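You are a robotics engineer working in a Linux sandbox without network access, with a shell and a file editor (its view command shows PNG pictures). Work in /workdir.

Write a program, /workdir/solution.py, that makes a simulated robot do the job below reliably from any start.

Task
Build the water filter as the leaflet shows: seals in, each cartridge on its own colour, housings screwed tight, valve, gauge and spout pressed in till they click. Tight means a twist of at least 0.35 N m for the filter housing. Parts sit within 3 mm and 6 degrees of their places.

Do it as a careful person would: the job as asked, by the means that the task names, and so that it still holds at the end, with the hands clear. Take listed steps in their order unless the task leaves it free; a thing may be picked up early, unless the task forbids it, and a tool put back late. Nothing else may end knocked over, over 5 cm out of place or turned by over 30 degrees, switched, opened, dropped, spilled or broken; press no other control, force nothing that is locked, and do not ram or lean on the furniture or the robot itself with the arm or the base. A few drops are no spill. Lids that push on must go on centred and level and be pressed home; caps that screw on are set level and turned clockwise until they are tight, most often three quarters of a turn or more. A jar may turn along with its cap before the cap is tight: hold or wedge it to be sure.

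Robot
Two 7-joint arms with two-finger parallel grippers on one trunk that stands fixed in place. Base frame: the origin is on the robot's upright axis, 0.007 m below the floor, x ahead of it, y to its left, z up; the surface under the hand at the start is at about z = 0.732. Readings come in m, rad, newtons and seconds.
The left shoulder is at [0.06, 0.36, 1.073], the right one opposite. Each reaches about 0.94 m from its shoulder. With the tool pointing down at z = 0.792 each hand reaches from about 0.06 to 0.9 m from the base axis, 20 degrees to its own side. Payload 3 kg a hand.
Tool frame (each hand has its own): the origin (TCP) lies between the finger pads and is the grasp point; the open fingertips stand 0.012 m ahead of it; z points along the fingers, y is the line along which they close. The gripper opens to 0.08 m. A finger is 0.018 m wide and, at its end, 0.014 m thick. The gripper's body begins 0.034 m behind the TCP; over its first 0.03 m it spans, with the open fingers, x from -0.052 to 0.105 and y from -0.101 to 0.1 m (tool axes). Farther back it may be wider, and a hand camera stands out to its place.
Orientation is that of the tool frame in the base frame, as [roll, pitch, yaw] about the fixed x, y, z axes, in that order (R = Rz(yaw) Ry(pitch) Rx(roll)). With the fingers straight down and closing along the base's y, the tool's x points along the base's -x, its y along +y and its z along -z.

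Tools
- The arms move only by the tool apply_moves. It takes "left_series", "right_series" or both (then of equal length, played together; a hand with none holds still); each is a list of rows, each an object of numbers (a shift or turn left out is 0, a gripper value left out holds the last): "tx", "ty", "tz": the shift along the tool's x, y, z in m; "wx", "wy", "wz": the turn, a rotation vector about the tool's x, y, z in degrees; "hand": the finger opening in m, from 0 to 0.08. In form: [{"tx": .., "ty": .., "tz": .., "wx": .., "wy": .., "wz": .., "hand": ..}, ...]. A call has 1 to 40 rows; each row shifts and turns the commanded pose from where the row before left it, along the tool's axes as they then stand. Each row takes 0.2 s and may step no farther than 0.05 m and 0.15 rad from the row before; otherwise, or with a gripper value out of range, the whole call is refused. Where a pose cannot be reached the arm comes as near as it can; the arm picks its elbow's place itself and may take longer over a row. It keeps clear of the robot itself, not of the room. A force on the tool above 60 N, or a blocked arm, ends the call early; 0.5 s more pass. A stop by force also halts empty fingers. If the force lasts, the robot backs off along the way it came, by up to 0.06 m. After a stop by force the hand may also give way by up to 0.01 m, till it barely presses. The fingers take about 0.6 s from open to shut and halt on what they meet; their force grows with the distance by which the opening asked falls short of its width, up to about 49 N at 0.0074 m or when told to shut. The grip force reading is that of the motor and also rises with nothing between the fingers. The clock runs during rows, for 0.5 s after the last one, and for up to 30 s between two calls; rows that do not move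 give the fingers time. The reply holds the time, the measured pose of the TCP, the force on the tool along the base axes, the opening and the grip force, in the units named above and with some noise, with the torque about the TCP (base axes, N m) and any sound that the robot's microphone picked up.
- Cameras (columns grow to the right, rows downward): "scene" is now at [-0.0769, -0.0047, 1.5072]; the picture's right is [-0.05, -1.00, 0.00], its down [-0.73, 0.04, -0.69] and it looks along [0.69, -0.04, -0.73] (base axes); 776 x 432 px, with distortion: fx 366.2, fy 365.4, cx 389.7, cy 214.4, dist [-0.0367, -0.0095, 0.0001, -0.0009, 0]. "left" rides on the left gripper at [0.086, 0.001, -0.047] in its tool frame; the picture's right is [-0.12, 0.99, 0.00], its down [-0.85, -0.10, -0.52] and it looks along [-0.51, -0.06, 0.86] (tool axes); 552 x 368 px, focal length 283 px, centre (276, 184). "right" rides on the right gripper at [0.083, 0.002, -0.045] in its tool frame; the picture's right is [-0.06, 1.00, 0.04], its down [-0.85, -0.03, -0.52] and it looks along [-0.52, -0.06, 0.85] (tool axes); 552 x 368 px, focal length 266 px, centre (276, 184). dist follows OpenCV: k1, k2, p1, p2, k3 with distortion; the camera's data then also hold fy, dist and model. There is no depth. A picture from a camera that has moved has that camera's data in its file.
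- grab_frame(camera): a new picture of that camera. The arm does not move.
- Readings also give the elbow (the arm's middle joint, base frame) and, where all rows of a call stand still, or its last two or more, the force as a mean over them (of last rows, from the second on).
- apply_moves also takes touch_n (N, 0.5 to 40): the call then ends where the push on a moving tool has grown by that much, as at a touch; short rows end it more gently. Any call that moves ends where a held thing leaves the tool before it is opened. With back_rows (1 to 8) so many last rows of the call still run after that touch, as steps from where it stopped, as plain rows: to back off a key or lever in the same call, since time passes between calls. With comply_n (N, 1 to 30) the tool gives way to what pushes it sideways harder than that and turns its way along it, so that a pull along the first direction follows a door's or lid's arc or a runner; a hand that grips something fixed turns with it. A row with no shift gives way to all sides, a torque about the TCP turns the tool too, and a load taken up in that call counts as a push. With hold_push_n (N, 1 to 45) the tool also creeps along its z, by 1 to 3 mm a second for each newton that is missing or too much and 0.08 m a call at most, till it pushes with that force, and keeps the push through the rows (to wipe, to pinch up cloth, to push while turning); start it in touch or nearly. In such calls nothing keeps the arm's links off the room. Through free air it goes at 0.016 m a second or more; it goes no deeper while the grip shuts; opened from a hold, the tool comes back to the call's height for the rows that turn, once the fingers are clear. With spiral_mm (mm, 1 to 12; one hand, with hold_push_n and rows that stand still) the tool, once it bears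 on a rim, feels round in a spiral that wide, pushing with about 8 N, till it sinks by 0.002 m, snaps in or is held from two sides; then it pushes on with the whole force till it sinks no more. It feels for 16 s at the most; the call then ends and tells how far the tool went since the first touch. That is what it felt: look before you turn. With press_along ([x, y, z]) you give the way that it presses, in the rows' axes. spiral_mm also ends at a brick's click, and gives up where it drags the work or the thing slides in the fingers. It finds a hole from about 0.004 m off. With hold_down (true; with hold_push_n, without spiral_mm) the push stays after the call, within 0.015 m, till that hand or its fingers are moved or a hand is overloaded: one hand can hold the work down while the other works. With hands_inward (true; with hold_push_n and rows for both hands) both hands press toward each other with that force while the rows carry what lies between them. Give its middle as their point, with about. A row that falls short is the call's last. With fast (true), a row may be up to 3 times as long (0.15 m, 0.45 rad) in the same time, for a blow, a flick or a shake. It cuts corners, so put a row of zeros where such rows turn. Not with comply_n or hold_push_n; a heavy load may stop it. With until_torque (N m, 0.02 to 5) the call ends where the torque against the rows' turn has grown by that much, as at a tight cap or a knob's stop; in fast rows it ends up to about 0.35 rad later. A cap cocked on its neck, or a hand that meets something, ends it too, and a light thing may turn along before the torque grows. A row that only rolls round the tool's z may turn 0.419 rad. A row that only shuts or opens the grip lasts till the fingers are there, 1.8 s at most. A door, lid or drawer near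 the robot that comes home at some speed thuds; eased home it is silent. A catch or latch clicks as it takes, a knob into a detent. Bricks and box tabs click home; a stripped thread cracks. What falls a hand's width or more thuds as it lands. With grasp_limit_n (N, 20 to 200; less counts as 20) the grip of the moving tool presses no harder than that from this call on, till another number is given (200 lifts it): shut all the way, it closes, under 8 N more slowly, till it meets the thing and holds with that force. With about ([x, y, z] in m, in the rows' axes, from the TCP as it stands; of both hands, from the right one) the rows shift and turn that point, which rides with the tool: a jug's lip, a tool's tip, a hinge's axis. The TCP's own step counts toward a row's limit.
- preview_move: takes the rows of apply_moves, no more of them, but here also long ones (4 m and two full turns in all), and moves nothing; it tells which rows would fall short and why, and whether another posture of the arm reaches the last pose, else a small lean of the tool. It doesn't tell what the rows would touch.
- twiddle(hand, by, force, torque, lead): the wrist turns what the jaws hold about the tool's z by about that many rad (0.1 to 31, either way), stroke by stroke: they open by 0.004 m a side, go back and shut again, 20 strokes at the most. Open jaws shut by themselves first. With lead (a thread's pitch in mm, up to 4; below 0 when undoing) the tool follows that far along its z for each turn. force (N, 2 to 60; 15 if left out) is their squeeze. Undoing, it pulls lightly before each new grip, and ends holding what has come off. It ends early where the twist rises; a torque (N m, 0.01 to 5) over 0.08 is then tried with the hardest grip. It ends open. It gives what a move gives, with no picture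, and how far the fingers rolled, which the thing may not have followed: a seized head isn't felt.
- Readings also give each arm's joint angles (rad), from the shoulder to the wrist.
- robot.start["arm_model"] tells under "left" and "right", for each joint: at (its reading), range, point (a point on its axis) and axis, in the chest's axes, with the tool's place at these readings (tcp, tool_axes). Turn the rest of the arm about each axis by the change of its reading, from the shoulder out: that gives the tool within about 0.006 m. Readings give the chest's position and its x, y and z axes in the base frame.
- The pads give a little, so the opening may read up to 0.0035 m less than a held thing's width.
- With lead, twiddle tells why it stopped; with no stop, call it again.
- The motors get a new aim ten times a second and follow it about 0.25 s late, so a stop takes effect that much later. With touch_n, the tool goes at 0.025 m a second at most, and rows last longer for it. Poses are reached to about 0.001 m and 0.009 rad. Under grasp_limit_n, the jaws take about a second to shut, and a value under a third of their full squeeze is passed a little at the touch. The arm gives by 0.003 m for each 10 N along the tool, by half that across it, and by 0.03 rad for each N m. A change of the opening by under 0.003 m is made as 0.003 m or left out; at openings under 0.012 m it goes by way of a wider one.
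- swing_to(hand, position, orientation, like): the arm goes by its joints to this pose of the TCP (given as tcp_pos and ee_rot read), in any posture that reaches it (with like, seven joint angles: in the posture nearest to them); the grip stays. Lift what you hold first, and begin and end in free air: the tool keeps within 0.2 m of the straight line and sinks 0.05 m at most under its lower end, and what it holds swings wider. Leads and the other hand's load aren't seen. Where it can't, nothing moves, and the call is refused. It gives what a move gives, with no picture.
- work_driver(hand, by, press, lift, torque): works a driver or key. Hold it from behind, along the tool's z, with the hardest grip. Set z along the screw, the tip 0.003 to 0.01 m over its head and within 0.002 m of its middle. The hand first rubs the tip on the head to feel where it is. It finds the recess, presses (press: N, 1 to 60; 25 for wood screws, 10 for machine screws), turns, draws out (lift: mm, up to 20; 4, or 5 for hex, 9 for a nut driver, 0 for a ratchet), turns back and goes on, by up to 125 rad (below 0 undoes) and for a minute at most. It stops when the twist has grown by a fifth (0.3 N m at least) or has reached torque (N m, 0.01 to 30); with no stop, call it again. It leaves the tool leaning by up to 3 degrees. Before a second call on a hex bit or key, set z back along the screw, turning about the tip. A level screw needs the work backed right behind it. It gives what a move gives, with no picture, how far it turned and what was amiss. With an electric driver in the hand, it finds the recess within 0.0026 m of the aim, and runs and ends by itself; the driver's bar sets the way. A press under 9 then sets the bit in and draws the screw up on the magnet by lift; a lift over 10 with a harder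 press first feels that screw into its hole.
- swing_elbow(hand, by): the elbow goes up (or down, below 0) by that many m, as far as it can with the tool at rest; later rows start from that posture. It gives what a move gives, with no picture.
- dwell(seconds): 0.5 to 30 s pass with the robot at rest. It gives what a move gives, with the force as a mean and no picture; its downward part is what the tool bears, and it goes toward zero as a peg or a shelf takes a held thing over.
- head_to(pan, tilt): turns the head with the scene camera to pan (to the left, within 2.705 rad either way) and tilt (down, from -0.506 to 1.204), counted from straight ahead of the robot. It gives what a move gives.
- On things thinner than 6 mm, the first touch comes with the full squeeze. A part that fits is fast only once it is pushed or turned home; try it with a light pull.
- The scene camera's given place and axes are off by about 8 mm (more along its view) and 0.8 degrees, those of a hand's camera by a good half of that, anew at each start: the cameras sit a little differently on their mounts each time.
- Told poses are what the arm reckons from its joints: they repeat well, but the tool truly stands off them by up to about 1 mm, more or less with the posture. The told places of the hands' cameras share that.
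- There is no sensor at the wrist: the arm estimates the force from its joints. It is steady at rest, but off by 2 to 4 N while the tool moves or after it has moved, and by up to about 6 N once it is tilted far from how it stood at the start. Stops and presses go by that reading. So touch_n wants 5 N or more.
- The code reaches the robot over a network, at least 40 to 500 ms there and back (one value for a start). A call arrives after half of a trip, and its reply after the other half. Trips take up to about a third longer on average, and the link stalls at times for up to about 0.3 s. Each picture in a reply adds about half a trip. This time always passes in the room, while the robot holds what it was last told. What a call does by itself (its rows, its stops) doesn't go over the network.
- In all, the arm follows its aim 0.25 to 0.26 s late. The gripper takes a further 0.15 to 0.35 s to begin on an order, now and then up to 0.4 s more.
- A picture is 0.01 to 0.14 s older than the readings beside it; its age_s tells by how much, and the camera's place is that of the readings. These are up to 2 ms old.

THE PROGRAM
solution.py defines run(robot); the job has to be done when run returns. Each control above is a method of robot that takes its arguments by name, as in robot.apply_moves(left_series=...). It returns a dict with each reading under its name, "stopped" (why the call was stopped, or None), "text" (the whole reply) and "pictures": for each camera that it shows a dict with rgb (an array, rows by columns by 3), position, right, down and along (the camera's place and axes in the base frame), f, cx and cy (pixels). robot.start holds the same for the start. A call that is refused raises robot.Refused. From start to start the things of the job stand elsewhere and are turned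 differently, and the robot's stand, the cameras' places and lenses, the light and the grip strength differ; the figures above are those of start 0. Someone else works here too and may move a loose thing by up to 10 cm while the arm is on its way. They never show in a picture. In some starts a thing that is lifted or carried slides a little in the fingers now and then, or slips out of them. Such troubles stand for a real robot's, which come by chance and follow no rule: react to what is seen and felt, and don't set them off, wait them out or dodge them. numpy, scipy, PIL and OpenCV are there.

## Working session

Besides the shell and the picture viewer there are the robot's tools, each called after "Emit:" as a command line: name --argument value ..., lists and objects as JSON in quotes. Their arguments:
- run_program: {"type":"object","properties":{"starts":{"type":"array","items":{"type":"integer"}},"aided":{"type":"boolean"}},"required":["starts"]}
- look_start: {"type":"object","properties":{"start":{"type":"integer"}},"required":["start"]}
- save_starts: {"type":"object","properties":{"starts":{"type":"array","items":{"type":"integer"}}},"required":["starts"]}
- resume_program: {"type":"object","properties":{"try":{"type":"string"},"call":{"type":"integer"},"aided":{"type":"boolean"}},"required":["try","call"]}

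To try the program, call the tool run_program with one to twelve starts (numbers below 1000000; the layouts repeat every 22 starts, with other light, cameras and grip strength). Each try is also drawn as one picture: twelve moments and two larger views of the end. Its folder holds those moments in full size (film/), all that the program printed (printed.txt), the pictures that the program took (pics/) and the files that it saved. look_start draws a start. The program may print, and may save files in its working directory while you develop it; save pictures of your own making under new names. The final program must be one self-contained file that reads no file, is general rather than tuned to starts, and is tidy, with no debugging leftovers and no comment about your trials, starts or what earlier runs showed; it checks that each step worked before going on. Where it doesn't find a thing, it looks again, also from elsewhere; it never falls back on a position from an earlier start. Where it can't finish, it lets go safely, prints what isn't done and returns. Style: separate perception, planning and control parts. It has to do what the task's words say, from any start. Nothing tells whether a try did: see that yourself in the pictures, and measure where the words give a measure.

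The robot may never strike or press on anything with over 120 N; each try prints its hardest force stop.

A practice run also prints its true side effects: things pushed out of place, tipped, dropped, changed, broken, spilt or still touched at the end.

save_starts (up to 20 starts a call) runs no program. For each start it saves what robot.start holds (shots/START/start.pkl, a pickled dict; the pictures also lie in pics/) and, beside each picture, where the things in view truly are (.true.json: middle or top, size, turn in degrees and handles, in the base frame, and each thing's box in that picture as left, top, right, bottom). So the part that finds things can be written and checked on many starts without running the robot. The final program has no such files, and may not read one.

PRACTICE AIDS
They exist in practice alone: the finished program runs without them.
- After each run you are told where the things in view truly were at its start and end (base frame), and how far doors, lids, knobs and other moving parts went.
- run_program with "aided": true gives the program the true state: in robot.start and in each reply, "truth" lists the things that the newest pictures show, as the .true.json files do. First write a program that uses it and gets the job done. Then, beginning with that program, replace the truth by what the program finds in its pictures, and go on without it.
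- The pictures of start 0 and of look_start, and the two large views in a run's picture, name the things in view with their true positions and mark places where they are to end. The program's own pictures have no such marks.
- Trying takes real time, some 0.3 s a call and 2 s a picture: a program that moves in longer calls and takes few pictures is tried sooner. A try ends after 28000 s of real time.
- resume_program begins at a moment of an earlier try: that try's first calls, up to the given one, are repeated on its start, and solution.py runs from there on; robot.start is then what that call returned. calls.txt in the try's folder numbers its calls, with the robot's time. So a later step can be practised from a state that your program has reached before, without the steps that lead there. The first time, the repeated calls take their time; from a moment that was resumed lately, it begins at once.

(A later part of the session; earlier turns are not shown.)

```bash
cd /workdir && cat src/a_geom.py src/b_models.py src/c_things.py
```

```text
"""Builds the water filter: seals, cartridges, housings, then valve, gauge and spout.

The file has five parts: geometry, models, perception, planning and control.
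Lengths are in metres and angles in radians. A pose is a 4 x 4 matrix; most helpers also take stacks of them.
"""
import heapq
import itertools
from dataclasses import dataclass, field, replace
from functools import cache, cached_property

import cv2
import numpy as np
from scipy import ndimage
from scipy.spatial import Delaunay
from scipy.spatial.transform import Rotation

# ======================================================================================
# Geometry
# ======================================================================================

EX, EY, EZ = np.eye(3)
MM = 0.001
DEG = np.pi / 180
HANDS = ("left", "right")


def mm(*values):
    return np.array(values, float) * MM


def norm(v):
    return np.sqrt(np.einsum("...i,...i", v, v))


def unit(v):
    v = np.asarray(v, float)
    return v / np.maximum(norm(v), 1e-12)[..., None]


def wrap(angle):
    return (angle + np.pi) % (2 * np.pi) - np.pi


def circle(count):
    return np.arange(count) * 2 * np.pi / count


def other(hand):
    return HANDS[1 - HANDS.index(hand)]


def rotation(vector):
    vector = np.array(vector, float)
    return Rotation.from_rotvec(vector.reshape(-1, 3)).as_matrix().reshape(vector.shape + (3,))


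def rotvec(matrix):
    return Rotation.from_matrix(np.array(matrix)).as_rotvec()


def about(axis, angles):
    """Rotation matrices about one unit axis."""
    cross = np.cross(np.eye(3), axis)
    angles = np.asarray(angles, float)[..., None, None]
    return np.eye(3) + np.sin(angles) * cross + (1 - np.cos(angles)) * (cross @ cross)


def pose(position=(0, 0, 0), axes=np.eye(3)):
    position = np.asarray(position, float)
    result = np.zeros(np.broadcast_shapes(position.shape[:-1], axes.shape[:-2]) + (4, 4))
    result[..., :3, :3], result[..., :3, 3], result[..., 3, 3] = axes, position, 1
    return result


def pose_from_axes(position, axes):
    """A pose from a position and three roughly orthogonal unit axes."""
    return pose(position, Rotation.from_matrix(np.transpose(axes)).as_matrix())


def turned(axis, angles):
    return pose(axes=about(axis, angles))


def flat_pose(x, y, z, yaw=0.0):
    return pose(np.stack(np.broadcast_arrays(x, y, z), -1), about(EZ, yaw))


def shifted(frame, offset):
    return pose(offset) @ frame


def raised(frame, height):
    return shifted(frame, height * EZ)


def backed(tool, distance):
    """The tool's pose drawn back along its fingers."""
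    return tool @ pose(-distance * EZ)


def place(frame):
    return frame[..., :3, 3]


def inverse(frame):
    axes = np.swapaxes(frame[..., :3, :3], -1, -2)
    return pose(-np.einsum("...ij,...j->...i", axes, place(frame)), axes)


def apply(frame, points):
    """Points carried by a pose; a stack of poses gives one set of points for each."""
    moved = np.asarray(points) @ np.swapaxes(frame[..., :3, :3], -1, -2)
    return moved + (place(frame) if frame.ndim == 2 else place(frame)[..., None, :])


def axes_along(z):
    """Right-handed axes with the given z."""
    z = unit(z)
    x = unit(np.cross(np.where(np.abs(z[..., 1:2]) < 0.9, EY, EX), z))
    return np.stack([x, np.cross(z, x), z], -1)


def heading(angle):
    return np.stack([np.cos(angle), np.sin(angle), np.zeros_like(angle)], -1)


def bearing(vector):
    return np.arctan2(vector[..., 1], vector[..., 0])


def angle_between(a, b):
    return np.arccos(np.clip(np.einsum("...i,...i", unit(a), unit(b)), -1, 1))


def angle_about(axis, u, v):
    """The turn about the axis that brings u over v."""
    return np.arctan2(np.cross(u, v) @ axis, np.einsum("...i,...i", u, v) - (u @ axis) * (v @ axis))


def blend(a, b, share):
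    """The poses that lie the given shares of the way from a to b."""
    share = np.asarray(share, float)[..., None]
    axes = rotation(share * rotvec(b[:3, :3] @ a[:3, :3].T)) @ a[:3, :3]
    return pose(place(a) + share * (place(b) - place(a)), axes)


def gap(a, b):
    """Distance and angle between two poses."""
    return norm(place(a) - place(b)), norm(rotvec(np.swapaxes(a[..., :3, :3], -1, -2) @ b[..., :3, :3]))


def slab(origin, direction, half):
    """Ray parameters at which rays enter and leave the space between -half and half."""
    direction = np.where(np.abs(direction) < 1e-12, 1e-12, direction)
    a, b = (-half - origin) / direction, (half - origin) / direction
    return np.minimum(a, b), np.maximum(a, b)


def pipe(origin, direction, radius):
    """Ray parameters at which rays enter and leave an endless cylinder round z."""
    a = np.maximum((direction[..., :2] ** 2).sum(-1), 1e-12)
    b = (origin[..., :2] * direction[..., :2]).sum(-1)
    root = b * b - a * ((origin[..., :2] ** 2).sum(-1) - radius ** 2)
    span = np.sqrt(np.maximum(root, 0))
    return np.where(root > 0, (-b - span) / a, np.inf), np.where(root > 0, (-b + span) / a, -np.inf)


def spread(half, spacing):
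    """Evenly spaced values from -half to half."""
    return np.linspace(-half, half, int(np.ceil(2 * half / spacing - 1e-9)) + 1)


def centres(half, step):
    """Middles of the equal pieces, about a step long, into which -half .. half is cut."""
    count = max(1, int(2 * half / step))
    return ((np.arange(count) + 0.5) / count * 2 - 1) * half


class Solid:
    """A simple body with its own frame and a colour's name. Balls are rows of x, y, z and radius."""

    def __init__(self, frame, colour):
        self.frame, self.local, self.colour = frame, inverse(frame), colour

    def first_hit(self, origin, direction):
        """Ray parameter of the first hit, or infinity."""
        return self.hit(apply(self.local, origin), direction @ self.local[:3, :3].T)

    def distance(self, points):
        return self.local_distance(apply(self.local, points))

    def lowest(self, frame):
        up, height = (frame @ self.frame)[2, :3], (frame @ self.frame)[2, 3]
        return height - self.extent(up)

    def contour(self, eye, step):
        """Points and tangents of the edges and outlines that may show from the eye."""
        points, tangents = self.local_contour(apply(self.local, eye), step)
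        return apply(self.frame, points), tangents @ self.frame[:3, :3].T

    def balls(self):
        """Balls that roughly fill the body."""
        points, radius = self.local_balls()
        return np.column_stack([apply(self.frame, points), np.full(len(points), radius)])


class Cylinder(Solid):
    def __init__(self, start, end, radius, colour, bore=0.0, rims=(-1, 1)):
        start, end = np.asarray(start, float), np.asarray(end, float)
        super().__init__(pose((start + end) / 2, axes_along(end - start)), colour)
        self.half, self.radius, self.bore, self.rims = norm(end - start) / 2, radius, bore, rims

    def hit(self, origin, direction):
        near, far = pipe(origin, direction, self.radius)
        low, high = slab(origin[..., 2], direction[..., 2], self.half)
        near, far = np.maximum(np.maximum(near, low), 0), np.minimum(far, high)
        if self.bore:
            enter, leave = pipe(origin, direction, self.bore)
            near = np.where((enter <= near) & (near < leave), leave, near)
        return np.where(near < far, near, np.inf)

    def extent(self, direction):
        return self.half * abs(direction[2]) + self.radius * norm(direction[:2])

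    def local_distance(self, points):
        out = np.hypot(points[..., 0], points[..., 1])
        radial = np.maximum(out - self.radius, self.bore - out) if self.bore else out - self.radius
        axial = np.abs(points[..., 2]) - self.half
        return np.hypot(np.maximum(radial, 0), np.maximum(axial, 0)) + np.minimum(np.maximum(radial, axial), 0)

    def local_contour(self, eye, step):
        points, tangents = [np.zeros((0, 3))], [np.zeros((0, 3))]
        for radius, side in itertools.product(filter(None, (self.radius, self.bore)), self.rims):
            angles = circle(max(8, int(2 * np.pi * radius / step)))
            points.append(radius * heading(angles) + side * self.half * EZ)
            tangents.append(heading(angles + np.pi / 2))
        out = np.hypot(eye[0], eye[1])
        for side in (-1, 1) if out > self.radius else ():
            edge = self.radius * heading(bearing(eye) + side * np.arccos(self.radius / out))
            points.append(edge + centres(self.half, step)[:, None] * EZ)
            tangents.append(np.tile(EZ, (len(points[-1]), 1)))
        return np.vstack(points), np.vstack(tangents)

    def local_balls(self):
        radius = min(self.radius, max(self.half, 4 * MM))
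        ring = (self.radius - radius) * heading(circle(8 if self.radius > radius else 1))
        heights = spread(max(self.half - 0.6 * radius, 0), max(radius, 10 * MM))
        return (ring + heights[:, None, None] * EZ).reshape(-1, 3), radius


class Box(Solid):
    def __init__(self, low, high, colour, frame=np.eye(4)):
        low, high = np.asarray(low, float), np.asarray(high, float)
        super().__init__(frame @ pose((low + high) / 2), colour)
        self.half = np.abs(high - low) / 2

    def hit(self, origin, direction):
        near, far = slab(origin, direction, self.half)
        near, far = np.maximum(near.max(-1), 0), far.min(-1)
        return np.where(near < far, near, np.inf)

    def extent(self, direction):
        return self.half @ np.abs(direction)

    def local_distance(self, points):
        out = np.abs(points) - self.half
        return norm(np.maximum(out, 0)) + np.minimum(out.max(-1), 0)

    def local_contour(self, eye, step):
        points, tangents = [], []
        for axis, a, b in itertools.product(range(3), (-1, 1), (-1, 1)):
            along, first, second = np.roll(np.eye(3), -axis, axis=0)
            points.append((a * first + b * second) * self.half + centres(self.half[axis], step)[:, None] * along)
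            tangents.append(np.tile(along, (len(points[-1]), 1)))
        return np.vstack(points), np.vstack(tangents)

    def local_balls(self):
        radius = self.half.min()
        lines = [spread(half - radius, max(2 * radius, 10 * MM, half / 5)) for half in self.half]
        return np.array(list(itertools.product(*lines))), radius


def carried(frame, balls):
    """Balls carried by a pose or a stack of poses."""
    points = apply(frame, balls[..., :3])
    return np.concatenate([points, np.broadcast_to(balls[..., 3:], points.shape[:-1] + (1,))], -1)


def ball_gap(a, b):
    """Least gap between two sets of balls; either may be a stack of sets."""
    square = (a[..., :3] ** 2).sum(-1)[..., None] + (b[..., :3] ** 2).sum(-1)[..., None, :]
    square -= 2 * a[..., :3] @ np.swapaxes(b[..., :3], -1, -2)
    return (np.sqrt(np.maximum(square, 0)) - a[..., 3:] - b[..., None, :, 3]).min((-1, -2))


def hidden_by_balls(eye, points, balls):
    """Tells for each point whether a ball lies between it and the eye (one eye, or one for each point)."""
    ray = points - eye
    length = norm(ray)[..., None]
    to_ball = balls[:, :3] - np.asarray(eye)[..., None, :]
    along = np.clip((to_ball @ ray[..., None])[..., 0] / length, 0, length)
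    return ((to_ball ** 2).sum(-1) - 2 * along * (to_ball @ ray[..., None])[..., 0] / length + along ** 2
            < balls[:, 3] ** 2).any(-1)


# ======================================================================================
# Models: the robot
# ======================================================================================

MAX_OPENING = 80 * MM


def ball_grid(xs, ys, zs, radius):
    return mm(*[(x, y, z, radius) for x in xs for y in ys for z in zs])


# In the tool's frame; the finger's y counts outward from the face of its pad.
FINGER_BALLS = np.vstack([ball_grid((-6.5, 6.5), (2.5, 11.5), (9.5, -3.5), 2.5), ball_grid((-2, 2), (7,), (4,), 7),
                          ball_grid((-3, 3), (13,), (-11,), 7), ball_grid((-3, 3), (17,), (-20, -28), 8)])
CAMERA_BALLS = mm((93, 0, -66, 25), (68, 0, -79, 11), (50, 0, -87, 11))
PALM_BALLS = np.vstack([ball_grid((-9, 9), np.linspace(-92, 92, 11), (-46,), 13),
                        ball_grid((0,), np.linspace(-80, 80, 7), (-68, -93), 26),
                        ball_grid((-42,), (-6, 6), (-55, -73), 14), ball_grid((-22, 22), (-22, 22), (-124,), 20),
                        ball_grid((0,), (-70, 70), (-133,), 27), ball_grid((0,), (0,), (-100,), 34),
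                        ball_grid((0,), (0,), (-150, -180, -210, -240), 52)])
TRUNK_BALLS = np.vstack([ball_grid((0,), (-120, 120), (700, 850, 1000), 170), ball_grid((-50,), (0,), (1250, 1450), 150)])


def finger_balls(opening):
    """Both fingers' balls in the tool's frame, for one opening or an array of them."""
    one = FINGER_BALLS + np.asarray(opening)[..., None, None] * np.array([0, 0.5, 0, 0])
    return np.concatenate([one, one * (1, -1, 1, 1)], -2)


def hand_balls(opening):
    fingers = finger_balls(opening)
    rigid = np.vstack([PALM_BALLS, CAMERA_BALLS])
    return np.concatenate([fingers, np.broadcast_to(rigid, fingers.shape[:-2] + rigid.shape)], -2)


class Arm:
    """Kinematics of one arm, as a product of turns about its joints' axes."""

    SWIVELS = np.array([0, 4, -4, 10, -10, 18, -18, 28, -28, 40, -40, 55, -55, 75, -75, 100, -100, 135, -135, 180]) * DEG
    LEVERS = np.array([0.75, 0.75, 0.5, 0.55, 0.25, 0.25, 0.12])
    STRAIGHT_ELBOW = 0.47

    def __init__(self, start, hand):
        model = start["arm_model"][hand]
        chest = pose_from_axes(start["chest position"], start["chest axes"])
        self.zero, self.limits = np.array(model["at"]), np.array(model["range"])
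        self.points, self.axes = apply(chest, model["point"]), unit(np.array(model["axis"]) @ chest[:3, :3].T)
        self.zero_tool = chest @ pose_from_axes(model["tcp"], model["tool_axes"])
        self.shoulder, elbow, wrist = self.points[[1, 3, 5]]
        forearm = self.axes[4] * np.sign(self.axes[4] @ (wrist - elbow))
        upper = self.points[2] - self.shoulder
        self.links = [(1, self.shoulder + share * upper, 0.085) for share in (0, 0.3, 0.6)]
        self.links += [(2, self.shoulder + 0.85 * upper, 0.075)]
        self.links += [(2, elbow + side * self.axes[3], 0.075) for side in (-0.055, 0.055)]
        self.links += [(3, wrist - back * forearm, 0.072) for back in (0.33, 0.28, 0.22)]
        self.links += [(4, wrist - back * forearm + side * self.axes[5], radius)
                       for back, radius in ((0.16, 0.045), (0.11, 0.04), (0.06, 0.04), (0, 0.06)) for side in (-0.075, 0.075)]
        self.links += [(5, wrist, 0.062)]

    def frames(self, joints):
        """How each link has moved from the model's posture."""
        frame, result = np.eye(4), []
        for axis, point, angle in zip(self.axes, self.points, np.moveaxis(joints - self.zero, -1, 0)):
            axes = about(axis, angle)
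            frame = frame @ pose(point - axes @ point, axes)
            result.append(frame)
        return result

    def tool(self, joints):
        return self.frames(joints)[-1] @ self.zero_tool

    def shape(self, joints):
        """The tool's pose and the balls of the links."""
        frames = self.frames(joints)
        balls = [carried(frames[link], np.array([[*point, radius]])) for link, point, radius in self.links]
        return frames[-1] @ self.zero_tool, np.concatenate(balls, -2)

    def turn_pair(self, first, u, v):
        """Both pairs of angles by which two neighbouring joints bring u onto v; NaN where there are none."""
        a, b = self.axes[first], self.axes[first + 1]
        rest = (u * u).sum(-1) - (v @ a) ** 2 - (u @ b) ** 2
        across = np.sqrt(np.where(rest > -1e-6, np.maximum(rest, 0), np.nan))[..., None] * np.cross(a, b)
        middle = (v @ a)[..., None] * a + (u @ b)[..., None] * b + np.stack([across, -across])
        return angle_about(a, middle, v), angle_about(b, u, middle)

    def solve(self, tools):
        """Postures for a stack of poses: one for each swivel of the elbow and each branch, NaN where none exists."""
        axes, points = self.axes, self.points
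        moves = tools @ inverse(self.zero_tool)
        shoulder = apply(inverse(moves), self.shoulder[None])[:, 0] - points[6]
        roll = angle_about(axes[6], shoulder, points[5] - points[6])[:, None] + self.SWIVELS
        seen = (about(axes[6], roll) @ shoulder[:, None, :, None])[..., 0] + points[6] - points[5]
        upper, fore = self.shoulder - points[3], points[5] - points[3]
        cosine = (upper @ upper + fore @ fore - (seen * seen).sum(-1)) / (2 * norm(upper) * norm(fore))
        bent = angle_about(axes[3], fore, upper)
        elbow = bent - np.sign(bent) * np.arccos(np.where(np.abs(cosine) < 1, cosine, np.nan))
        twist, bend = self.turn_pair(4, seen, about(axes[3], -elbow) @ upper - fore)
        result = np.full((2,) + twist.shape + (7,), np.nan)
        index = np.nonzero(np.isfinite(twist))
        outer = [elbow[index[1:]], twist[index], bend[index], roll[index[1:]]]
        inner = moves[index[1], :3, :3]
        for axis, angle in zip(axes[:2:-1], outer[::-1]):
            inner = inner @ about(axis, -angle)
        pan, lift = self.inner_pair(inner @ axes[2])
        swivel = angle_about(axes[2], axes[3],
                             (about(axes[1], -lift) @ about(axes[0], -pan) @ (inner @ axes[3])[..., None])[..., 0])
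        result[(slice(None),) + index] = np.stack(np.broadcast_arrays(pan, lift, swivel, *outer), -1)
        middle = self.limits.mean(1)
        result = middle + wrap(result + self.zero - middle)
        return np.moveaxis(result, 2, 0).reshape(len(tools), -1, 7)

    def inner_pair(self, upper_arm):
        return self.turn_pair(0, np.broadcast_to(self.axes[2], upper_arm.shape), upper_arm)

    def strain(self, joints):
        """How awkward postures are; infinite at the joints' limits and for a straight arm."""
        room = np.minimum(joints - self.limits[:, 0], self.limits[:, 1] - joints)
        room[..., 3] = np.minimum(room[..., 3], joints[..., 3] - self.STRAIGHT_ELBOW)
        cost = 0.2 * joints[..., 0] ** 2 + 0.25 * joints[..., 2] ** 2 + 0.12 * joints[..., 4] ** 2
        cost += 12 * (np.maximum(0.5 - room, 0) ** 2).sum(-1)
        return np.where(room.min(-1) > 0.14, cost, np.inf)

    def travel(self, a, b):
        """About how far the arm's farthest point goes between two postures."""
        return norm((a - b) * self.LEVERS)


# ======================================================================================
# Models: the things
# ======================================================================================

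DOWN = np.diag([-1.0, 1.0, -1.0, 1.0])

# Red, green and blue as multiples of the table's.
PALETTE = {"table": (1, 1, 1), "white": (2.1, 2.05, 2.1), "black": (0.35, 0.35, 0.35), "blue": (0.55, 0.85, 1.55),
           "red": (1.4, 0.6, 0.6), "orange": (1.7, 1.0, 0.5), "wood": (1.5, 1.15, 0.88), "brass": (1.35, 1.05, 0.55),
           "paper": (1.8, 1.75, 1.75), "clear": (1, 1, 1), "metal": (1, 1, 1)}
COLOURS, TONES = list(PALETTE), np.array(list(PALETTE.values()))


def post(z0, z1, radius, colour, x=0, y=0, bore=0, rims=(-1, 1)):
    """An upright cylinder, given in millimetres."""
    return Cylinder(mm(x, y, z0), mm(x, y, z1), radius * MM, colour, bore * MM, rims)


def lying(tilt, height, roll=0.0):
    """The pose of a thing that lies with its axis tipped towards +x and its origin at the given height."""
    return pose(height * EZ) @ turned(EY, tilt) @ turned(EZ, roll)


@dataclass(eq=False)
class Grasp:
    frame: np.ndarray
    width: float
    opening: float
    cost: float = 0.0

    @property
    def tilt(self):
        return angle_between(self.frame[:3, 2], -EZ)

    @property
    def release(self):
        """The opening at which the fingers just let go."""
        return min(self.width + 8 * MM, MAX_OPENING)


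def grasps_at(point, width, turns, tilts, short=0.0, cost=0.0, play=9, lean=0):
    """Grasps whose fingers close level round a point; in millimetres and degrees.

    At no turn they close along y. A tilt takes the hand away from the thing's z axis, and it stays short of that axis.
    A lean turns all of this about x.
    """
    centre = pose(mm(*point)) @ turned(EX, lean * DEG)
    return [Grasp(centre @ turned(EZ, turn * DEG) @ pose(np.sign(tilt) * short * MM * EX) @ turned(EY, tilt * DEG) @ DOWN,
                  width * MM, min((width + 2 * play) * MM, MAX_OPENING), cost + 0.3 * abs(tilt * DEG))
            for turn, tilt in itertools.product(turns, tilts)]


def both_ways(*values):
    return sorted({sign * value for value in values for sign in (-1, 1)})


def wall_grasps():
    """Pinches on a seal's wall, with the lowest corner of the fingers level with its underside."""
    result = []
    for side, tilt in itertools.product((-1, 1), np.array(both_ways(0, 12, 24, 36)) * DEG):
        corner = 7 * np.tanh(tilt / (15 * DEG))
        height = 0.8 + (9 - abs(corner)) * abs(np.sin(tilt))
        frame = pose(mm(0, side * 25.5, height)) @ turned(EY, tilt) @ DOWN @ pose(mm(corner, 0, -12))
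        result.append(Grasp(frame, 6 * MM, 16 * MM, 4 * tilt ** 2))
    return result


@dataclass(eq=False)
class Kind:
    """What a thing looks like, how it may rest on the table and how it may be held. Its origin is at its foot."""
    name: str
    solids: list
    rests: list
    holds: list = field(default_factory=list)
    round: bool = False
    usual: int = 2
    bulk: list = field(default_factory=list)

    def __post_init__(self):
        self.rests = [shifted(rest, -apply(rest, self.middle) * (1, 1, 0)) for rest in self.rests]

    @cached_property
    def balls(self):
        return np.vstack([solid.balls() for solid in self.solids])

    @cached_property
    def middle(self):
        return (self.balls[:, :3].min(0) + self.balls[:, :3].max(0)) / 2

    @cached_property
    def corners(self):
        points, radii = self.balls[:, :3], self.balls[:, 3:]
        return np.array(list(itertools.product(*zip((points - radii).min(0), (points + radii).max(0)))))

    @cached_property
    def reach(self):
        return (norm(self.balls[:, :3] - self.middle) + 1.5 * self.balls[:, 3]).max()

    @cached_property
    def grain(self):
        """How finely it has to be searched for."""
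        return max(2.5 * MM, self.reach / 28)

    def distance(self, points):
        return np.min([solid.distance(points) for solid in self.solids + self.bulk], axis=0)

    def lowest(self, frame):
        """The height of its lowest point."""
        return min(solid.lowest(frame) for solid in self.solids)

    def room(self, balls):
        return (self.distance(balls[..., :3]) - balls[..., 3]).min(-1)

    @cached_property
    def grasps(self):
        """The holds at which nothing but the pads touches the thing."""
        return [grasp for grasp in self.holds
                if self.room(carried(grasp.frame, finger_balls(grasp.width + 3 * MM))) > -1.2 * MM
                and self.room(carried(grasp.frame, np.vstack([PALM_BALLS, CAMERA_BALLS]))) > 3 * MM]

    def spins(self, frame, count=72):
        """All poses that mean the same for this kind."""
        return frame @ turned(EZ, circle(count if self.round else 1))


SOCKETS = {"black": mm(0, 22, 0), "white": mm(-86, 22, 0), "orange": mm(86, 22, 0)}
PORTS = {"valve": mm(-115, -44, 0), "gauge": mm(-43, -44, 0), "spout": mm(115, -44, 0)}
SOCKET_FLOOR, COLLAR_TOP, PORT_TOP, PORT_FLOOR = mm(28, 41, 44, 27)
THREAD_START, THREAD_END, THREAD_PITCH = mm(38, 32, 3)
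REST_TOP, SEAL_HEIGHT, HOUSING_HEIGHT = mm(14, 4, 128)


def base_solids():
    solids = [Box(mm(-135, -64, 3), mm(135, 64, 25), "white")]
    for colour, (x, y, _) in SOCKETS.items():
        solids += [post(25, 41, 36, "white", x / MM, y / MM, bore=29.3, rims=(1,)), post(25, 47, 6, colour, x / MM, y / MM)]
    return solids + [post(25, 43, 10.5, colour, x / MM, y / MM, bore=5)
                     for colour, (x, y, _) in zip(("blue", "black", "metal"), PORTS.values())]


def spout_solids():
    bend = [mm(30 - 30 * np.cos(angle), 0, 121.5 + 30 * np.sin(angle)) for angle in np.linspace(0, np.pi, 9)]
    line = [mm(0, 0, 48), *bend, mm(60, 0, 113)]
    return ([post(0, 18, 4.75, "metal"), post(18, 48, 9, "metal")]
            + [Cylinder(a, b, 4.5 * MM, "metal", rims=()) for a, b in zip(line, line[1:])])


ALL_ROUND = range(0, 360, 30)
ANY_TILT = both_ways(0, 10, 20, 30, 42, 54, 66, 78, 90)
STEEP_TILT = both_ways(42, 54, 66, 78, 90, 105, 120)

BASE = Kind("base", base_solids(), [np.eye(4)],
            [grasp for x in (0, -86, 86) for grasp in
             grasps_at((x, 22, 44), 72, range(0, 360, 15), both_ways(0, 12, 24, 36), cost=abs(x) / 100)])
SEAL = Kind("seal", [post(0, 4, 28.5, "red", bore=22.5)], [pose(REST_TOP * EZ), np.eye(4)], wall_grasps(), round=True)
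CARTRIDGES = {colour: Kind(f"{colour} cartridge", [post(0, 100, 19.5, colour, bore=7)], [np.eye(4), lying(np.pi / 2, 19.5 * MM)],
                           grasps_at((0, 0, 86), 39, (0,), ANY_TILT, play=12)
                           + grasps_at((0, 0, 92), 39, (0,), STEEP_TILT, short=9, cost=0.8)
                           + grasps_at((0, 0, 60), 39, (0,), STEEP_TILT, cost=0.3, play=12), round=True, usual=1)
              for colour in SOCKETS}
HOUSING = Kind("housing", [post(108, 128, 29, "blue"), post(12, 15, 28.7, "blue", bore=27.5), post(0, 108, 28.5, "clear", rims=(-1,))],
               [lying(np.pi / 2, 28.7 * MM), np.eye(4), lying(np.pi, HOUSING_HEIGHT)],
               grasps_at((0, 0, 119), 58, (0,), ANY_TILT, short=2, play=11)
               + [grasp for height in (95, 70) for grasp in
                  grasps_at((0, 0, height), 57.4, (0,), STEEP_TILT, short=6, cost=0.2, play=11)], round=True)
VALVE = Kind("valve", [post(0, 18, 4.75, "white"), post(18, 45, 9, "white"), Box(mm(-16, -3.5, 46), mm(7, 3.5, 53), "blue"),
                       Cylinder(mm(-24, 0, 35), mm(-7, 0, 35), 5.5 * MM, "white", rims=(-1,))],
             [lying(np.pi / 2, 9 * MM, side * np.pi / 2) for side in (-1, 1)] + [lying(np.pi / 2, 9 * MM)],
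             grasps_at((0, 0, 36), 18, (0, 180), ANY_TILT) + grasps_at((0, 0, 36), 18, (0, 180), STEEP_TILT, short=6.5, cost=0.2)
             + grasps_at((-7.5, 0, 36), 33, (90, 270), ANY_TILT, cost=0.2, play=7)
             + grasps_at((-7.5, 0, 36), 33, (90, 270), STEEP_TILT, short=6.5, cost=0.3, play=7)
             + grasps_at((0, 0, 6), 9.5, (0, 90, 180, 270), both_ways(78, 90, 105, 120, 135), short=6.5, cost=0.8, play=7))
GAUGE = Kind("gauge", [post(25, 43, 17, "black"), post(43, 43.5, 15.3, "white", rims=(1,)), post(0, 18, 4.75, "brass"),
                       post(18, 25, 7.6, "brass")],
             [lying(66 * DEG, 4.3 * MM), lying(np.pi / 2, 17 * MM), lying(np.pi, 43.5 * MM)],
             grasps_at((0, 0, 36), 34, (0,), ANY_TILT + both_ways(105, 120))
             + grasps_at((0, 0, 35), 34, (0,), STEEP_TILT, short=6, cost=0.4, play=6)
             + grasps_at((0, -22, 34), 18.5, (0, 180), both_ways(0, 15, 30), short=6, cost=1, play=7, lean=90), round=True)
SPOUT = Kind("spout", spout_solids(), [lying(np.pi / 2, 8 * MM, side * np.pi / 2) for side in (-1, 1)],
             grasps_at((0, 0, 127), 9, (0, 180), both_ways(0, 15, 30, 45))
             + grasps_at((0, 0, 112), 9, ALL_ROUND, STEEP_TILT, cost=0.4)
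             + grasps_at((0, 0, 36), 18, ALL_ROUND, STEEP_TILT, short=7, cost=0.4))
BLOCK = Kind("block", [Box(mm(-22, -100, 4), mm(22, 100, 22), "wood"), Box(mm(-30, -100, 0), mm(30, 100, 4), "wood")], [np.eye(4)])
SPOUT_IN_BLOCK = pose(mm(0, 70, 4)) @ turned(EY, 3 * DEG)
REST = Kind("rest", [Box(mm(-125, -12.5, 0), mm(125, 12.5, 14), "wood")], [np.eye(4)])
BOARD = pose(mm(0, -96, 1)) @ turned(EX, -29.5 * DEG)
LEAFLET = Kind("leaflet", [Box(mm(-210, 0, 0), mm(210, 2, 303), "paper", BOARD),
                           Box(mm(-210, -94, 0), mm(210, 96, 2), "paper")], [np.eye(4)],
               bulk=[Box(mm(-140, -30, 0), mm(140, 0, 240), "paper", pose(mm(0, 96, 0)) @ turned(EX, 10 * DEG))])
UNSEEN = Kind("space not yet seen", [Box((0.22, -0.9, 0), (1.4, 0.9, 0.29), "clear")], [np.eye(4)])


@dataclass(eq=False)
class Thing:
    kind: Kind
    pose: np.ndarray

    @property
    def middle(self):
        return apply(self.pose, self.kind.middle)

    def overlaps(self, thing):
        if thing.kind is self.kind and norm(thing.middle - self.middle) < 0.65 * self.kind.reach:
            return True
        balls = carried(inverse(thing.pose) @ self.pose, self.kind.balls)
        return np.mean(thing.kind.distance(balls[:, :3]) < np.maximum(balls[:, 3] - 8 * MM, 0.5 * MM)) > 0.12


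@dataclass(eq=False)
class Seat:
    """Where a part belongs on the base.

    The heights are those of its foot: at the end, where it comes to rest by itself, where it enters, and where it is clear.
    """
    name: str
    kind: Kind
    spot: np.ndarray
    home: float
    loose: float
    mouth: float
    clear: float

    def frame(self, base, height):
        return base.pose @ pose(self.spot + height * EZ)


FITTINGS = (VALVE, GAUGE, SPOUT)
SEATS = ([Seat(f"seal at the {colour} spigot", SEAL, spot, *mm(28, 41.5, 41, 100)) for colour, spot in SOCKETS.items()]
         + [Seat(f"{colour} cartridge", CARTRIDGES[colour], spot, *mm(28, 28, 50, 135)) for colour, spot in SOCKETS.items()]
         + [Seat(f"housing over the {colour} cartridge", HOUSING, spot, *mm(32, 38, 41, 150)) for colour, spot in SOCKETS.items()]
         + [Seat(kind.name, kind, PORTS[kind.name], *mm(27, 29.5, 44, 100)) for kind in FITTINGS])
```

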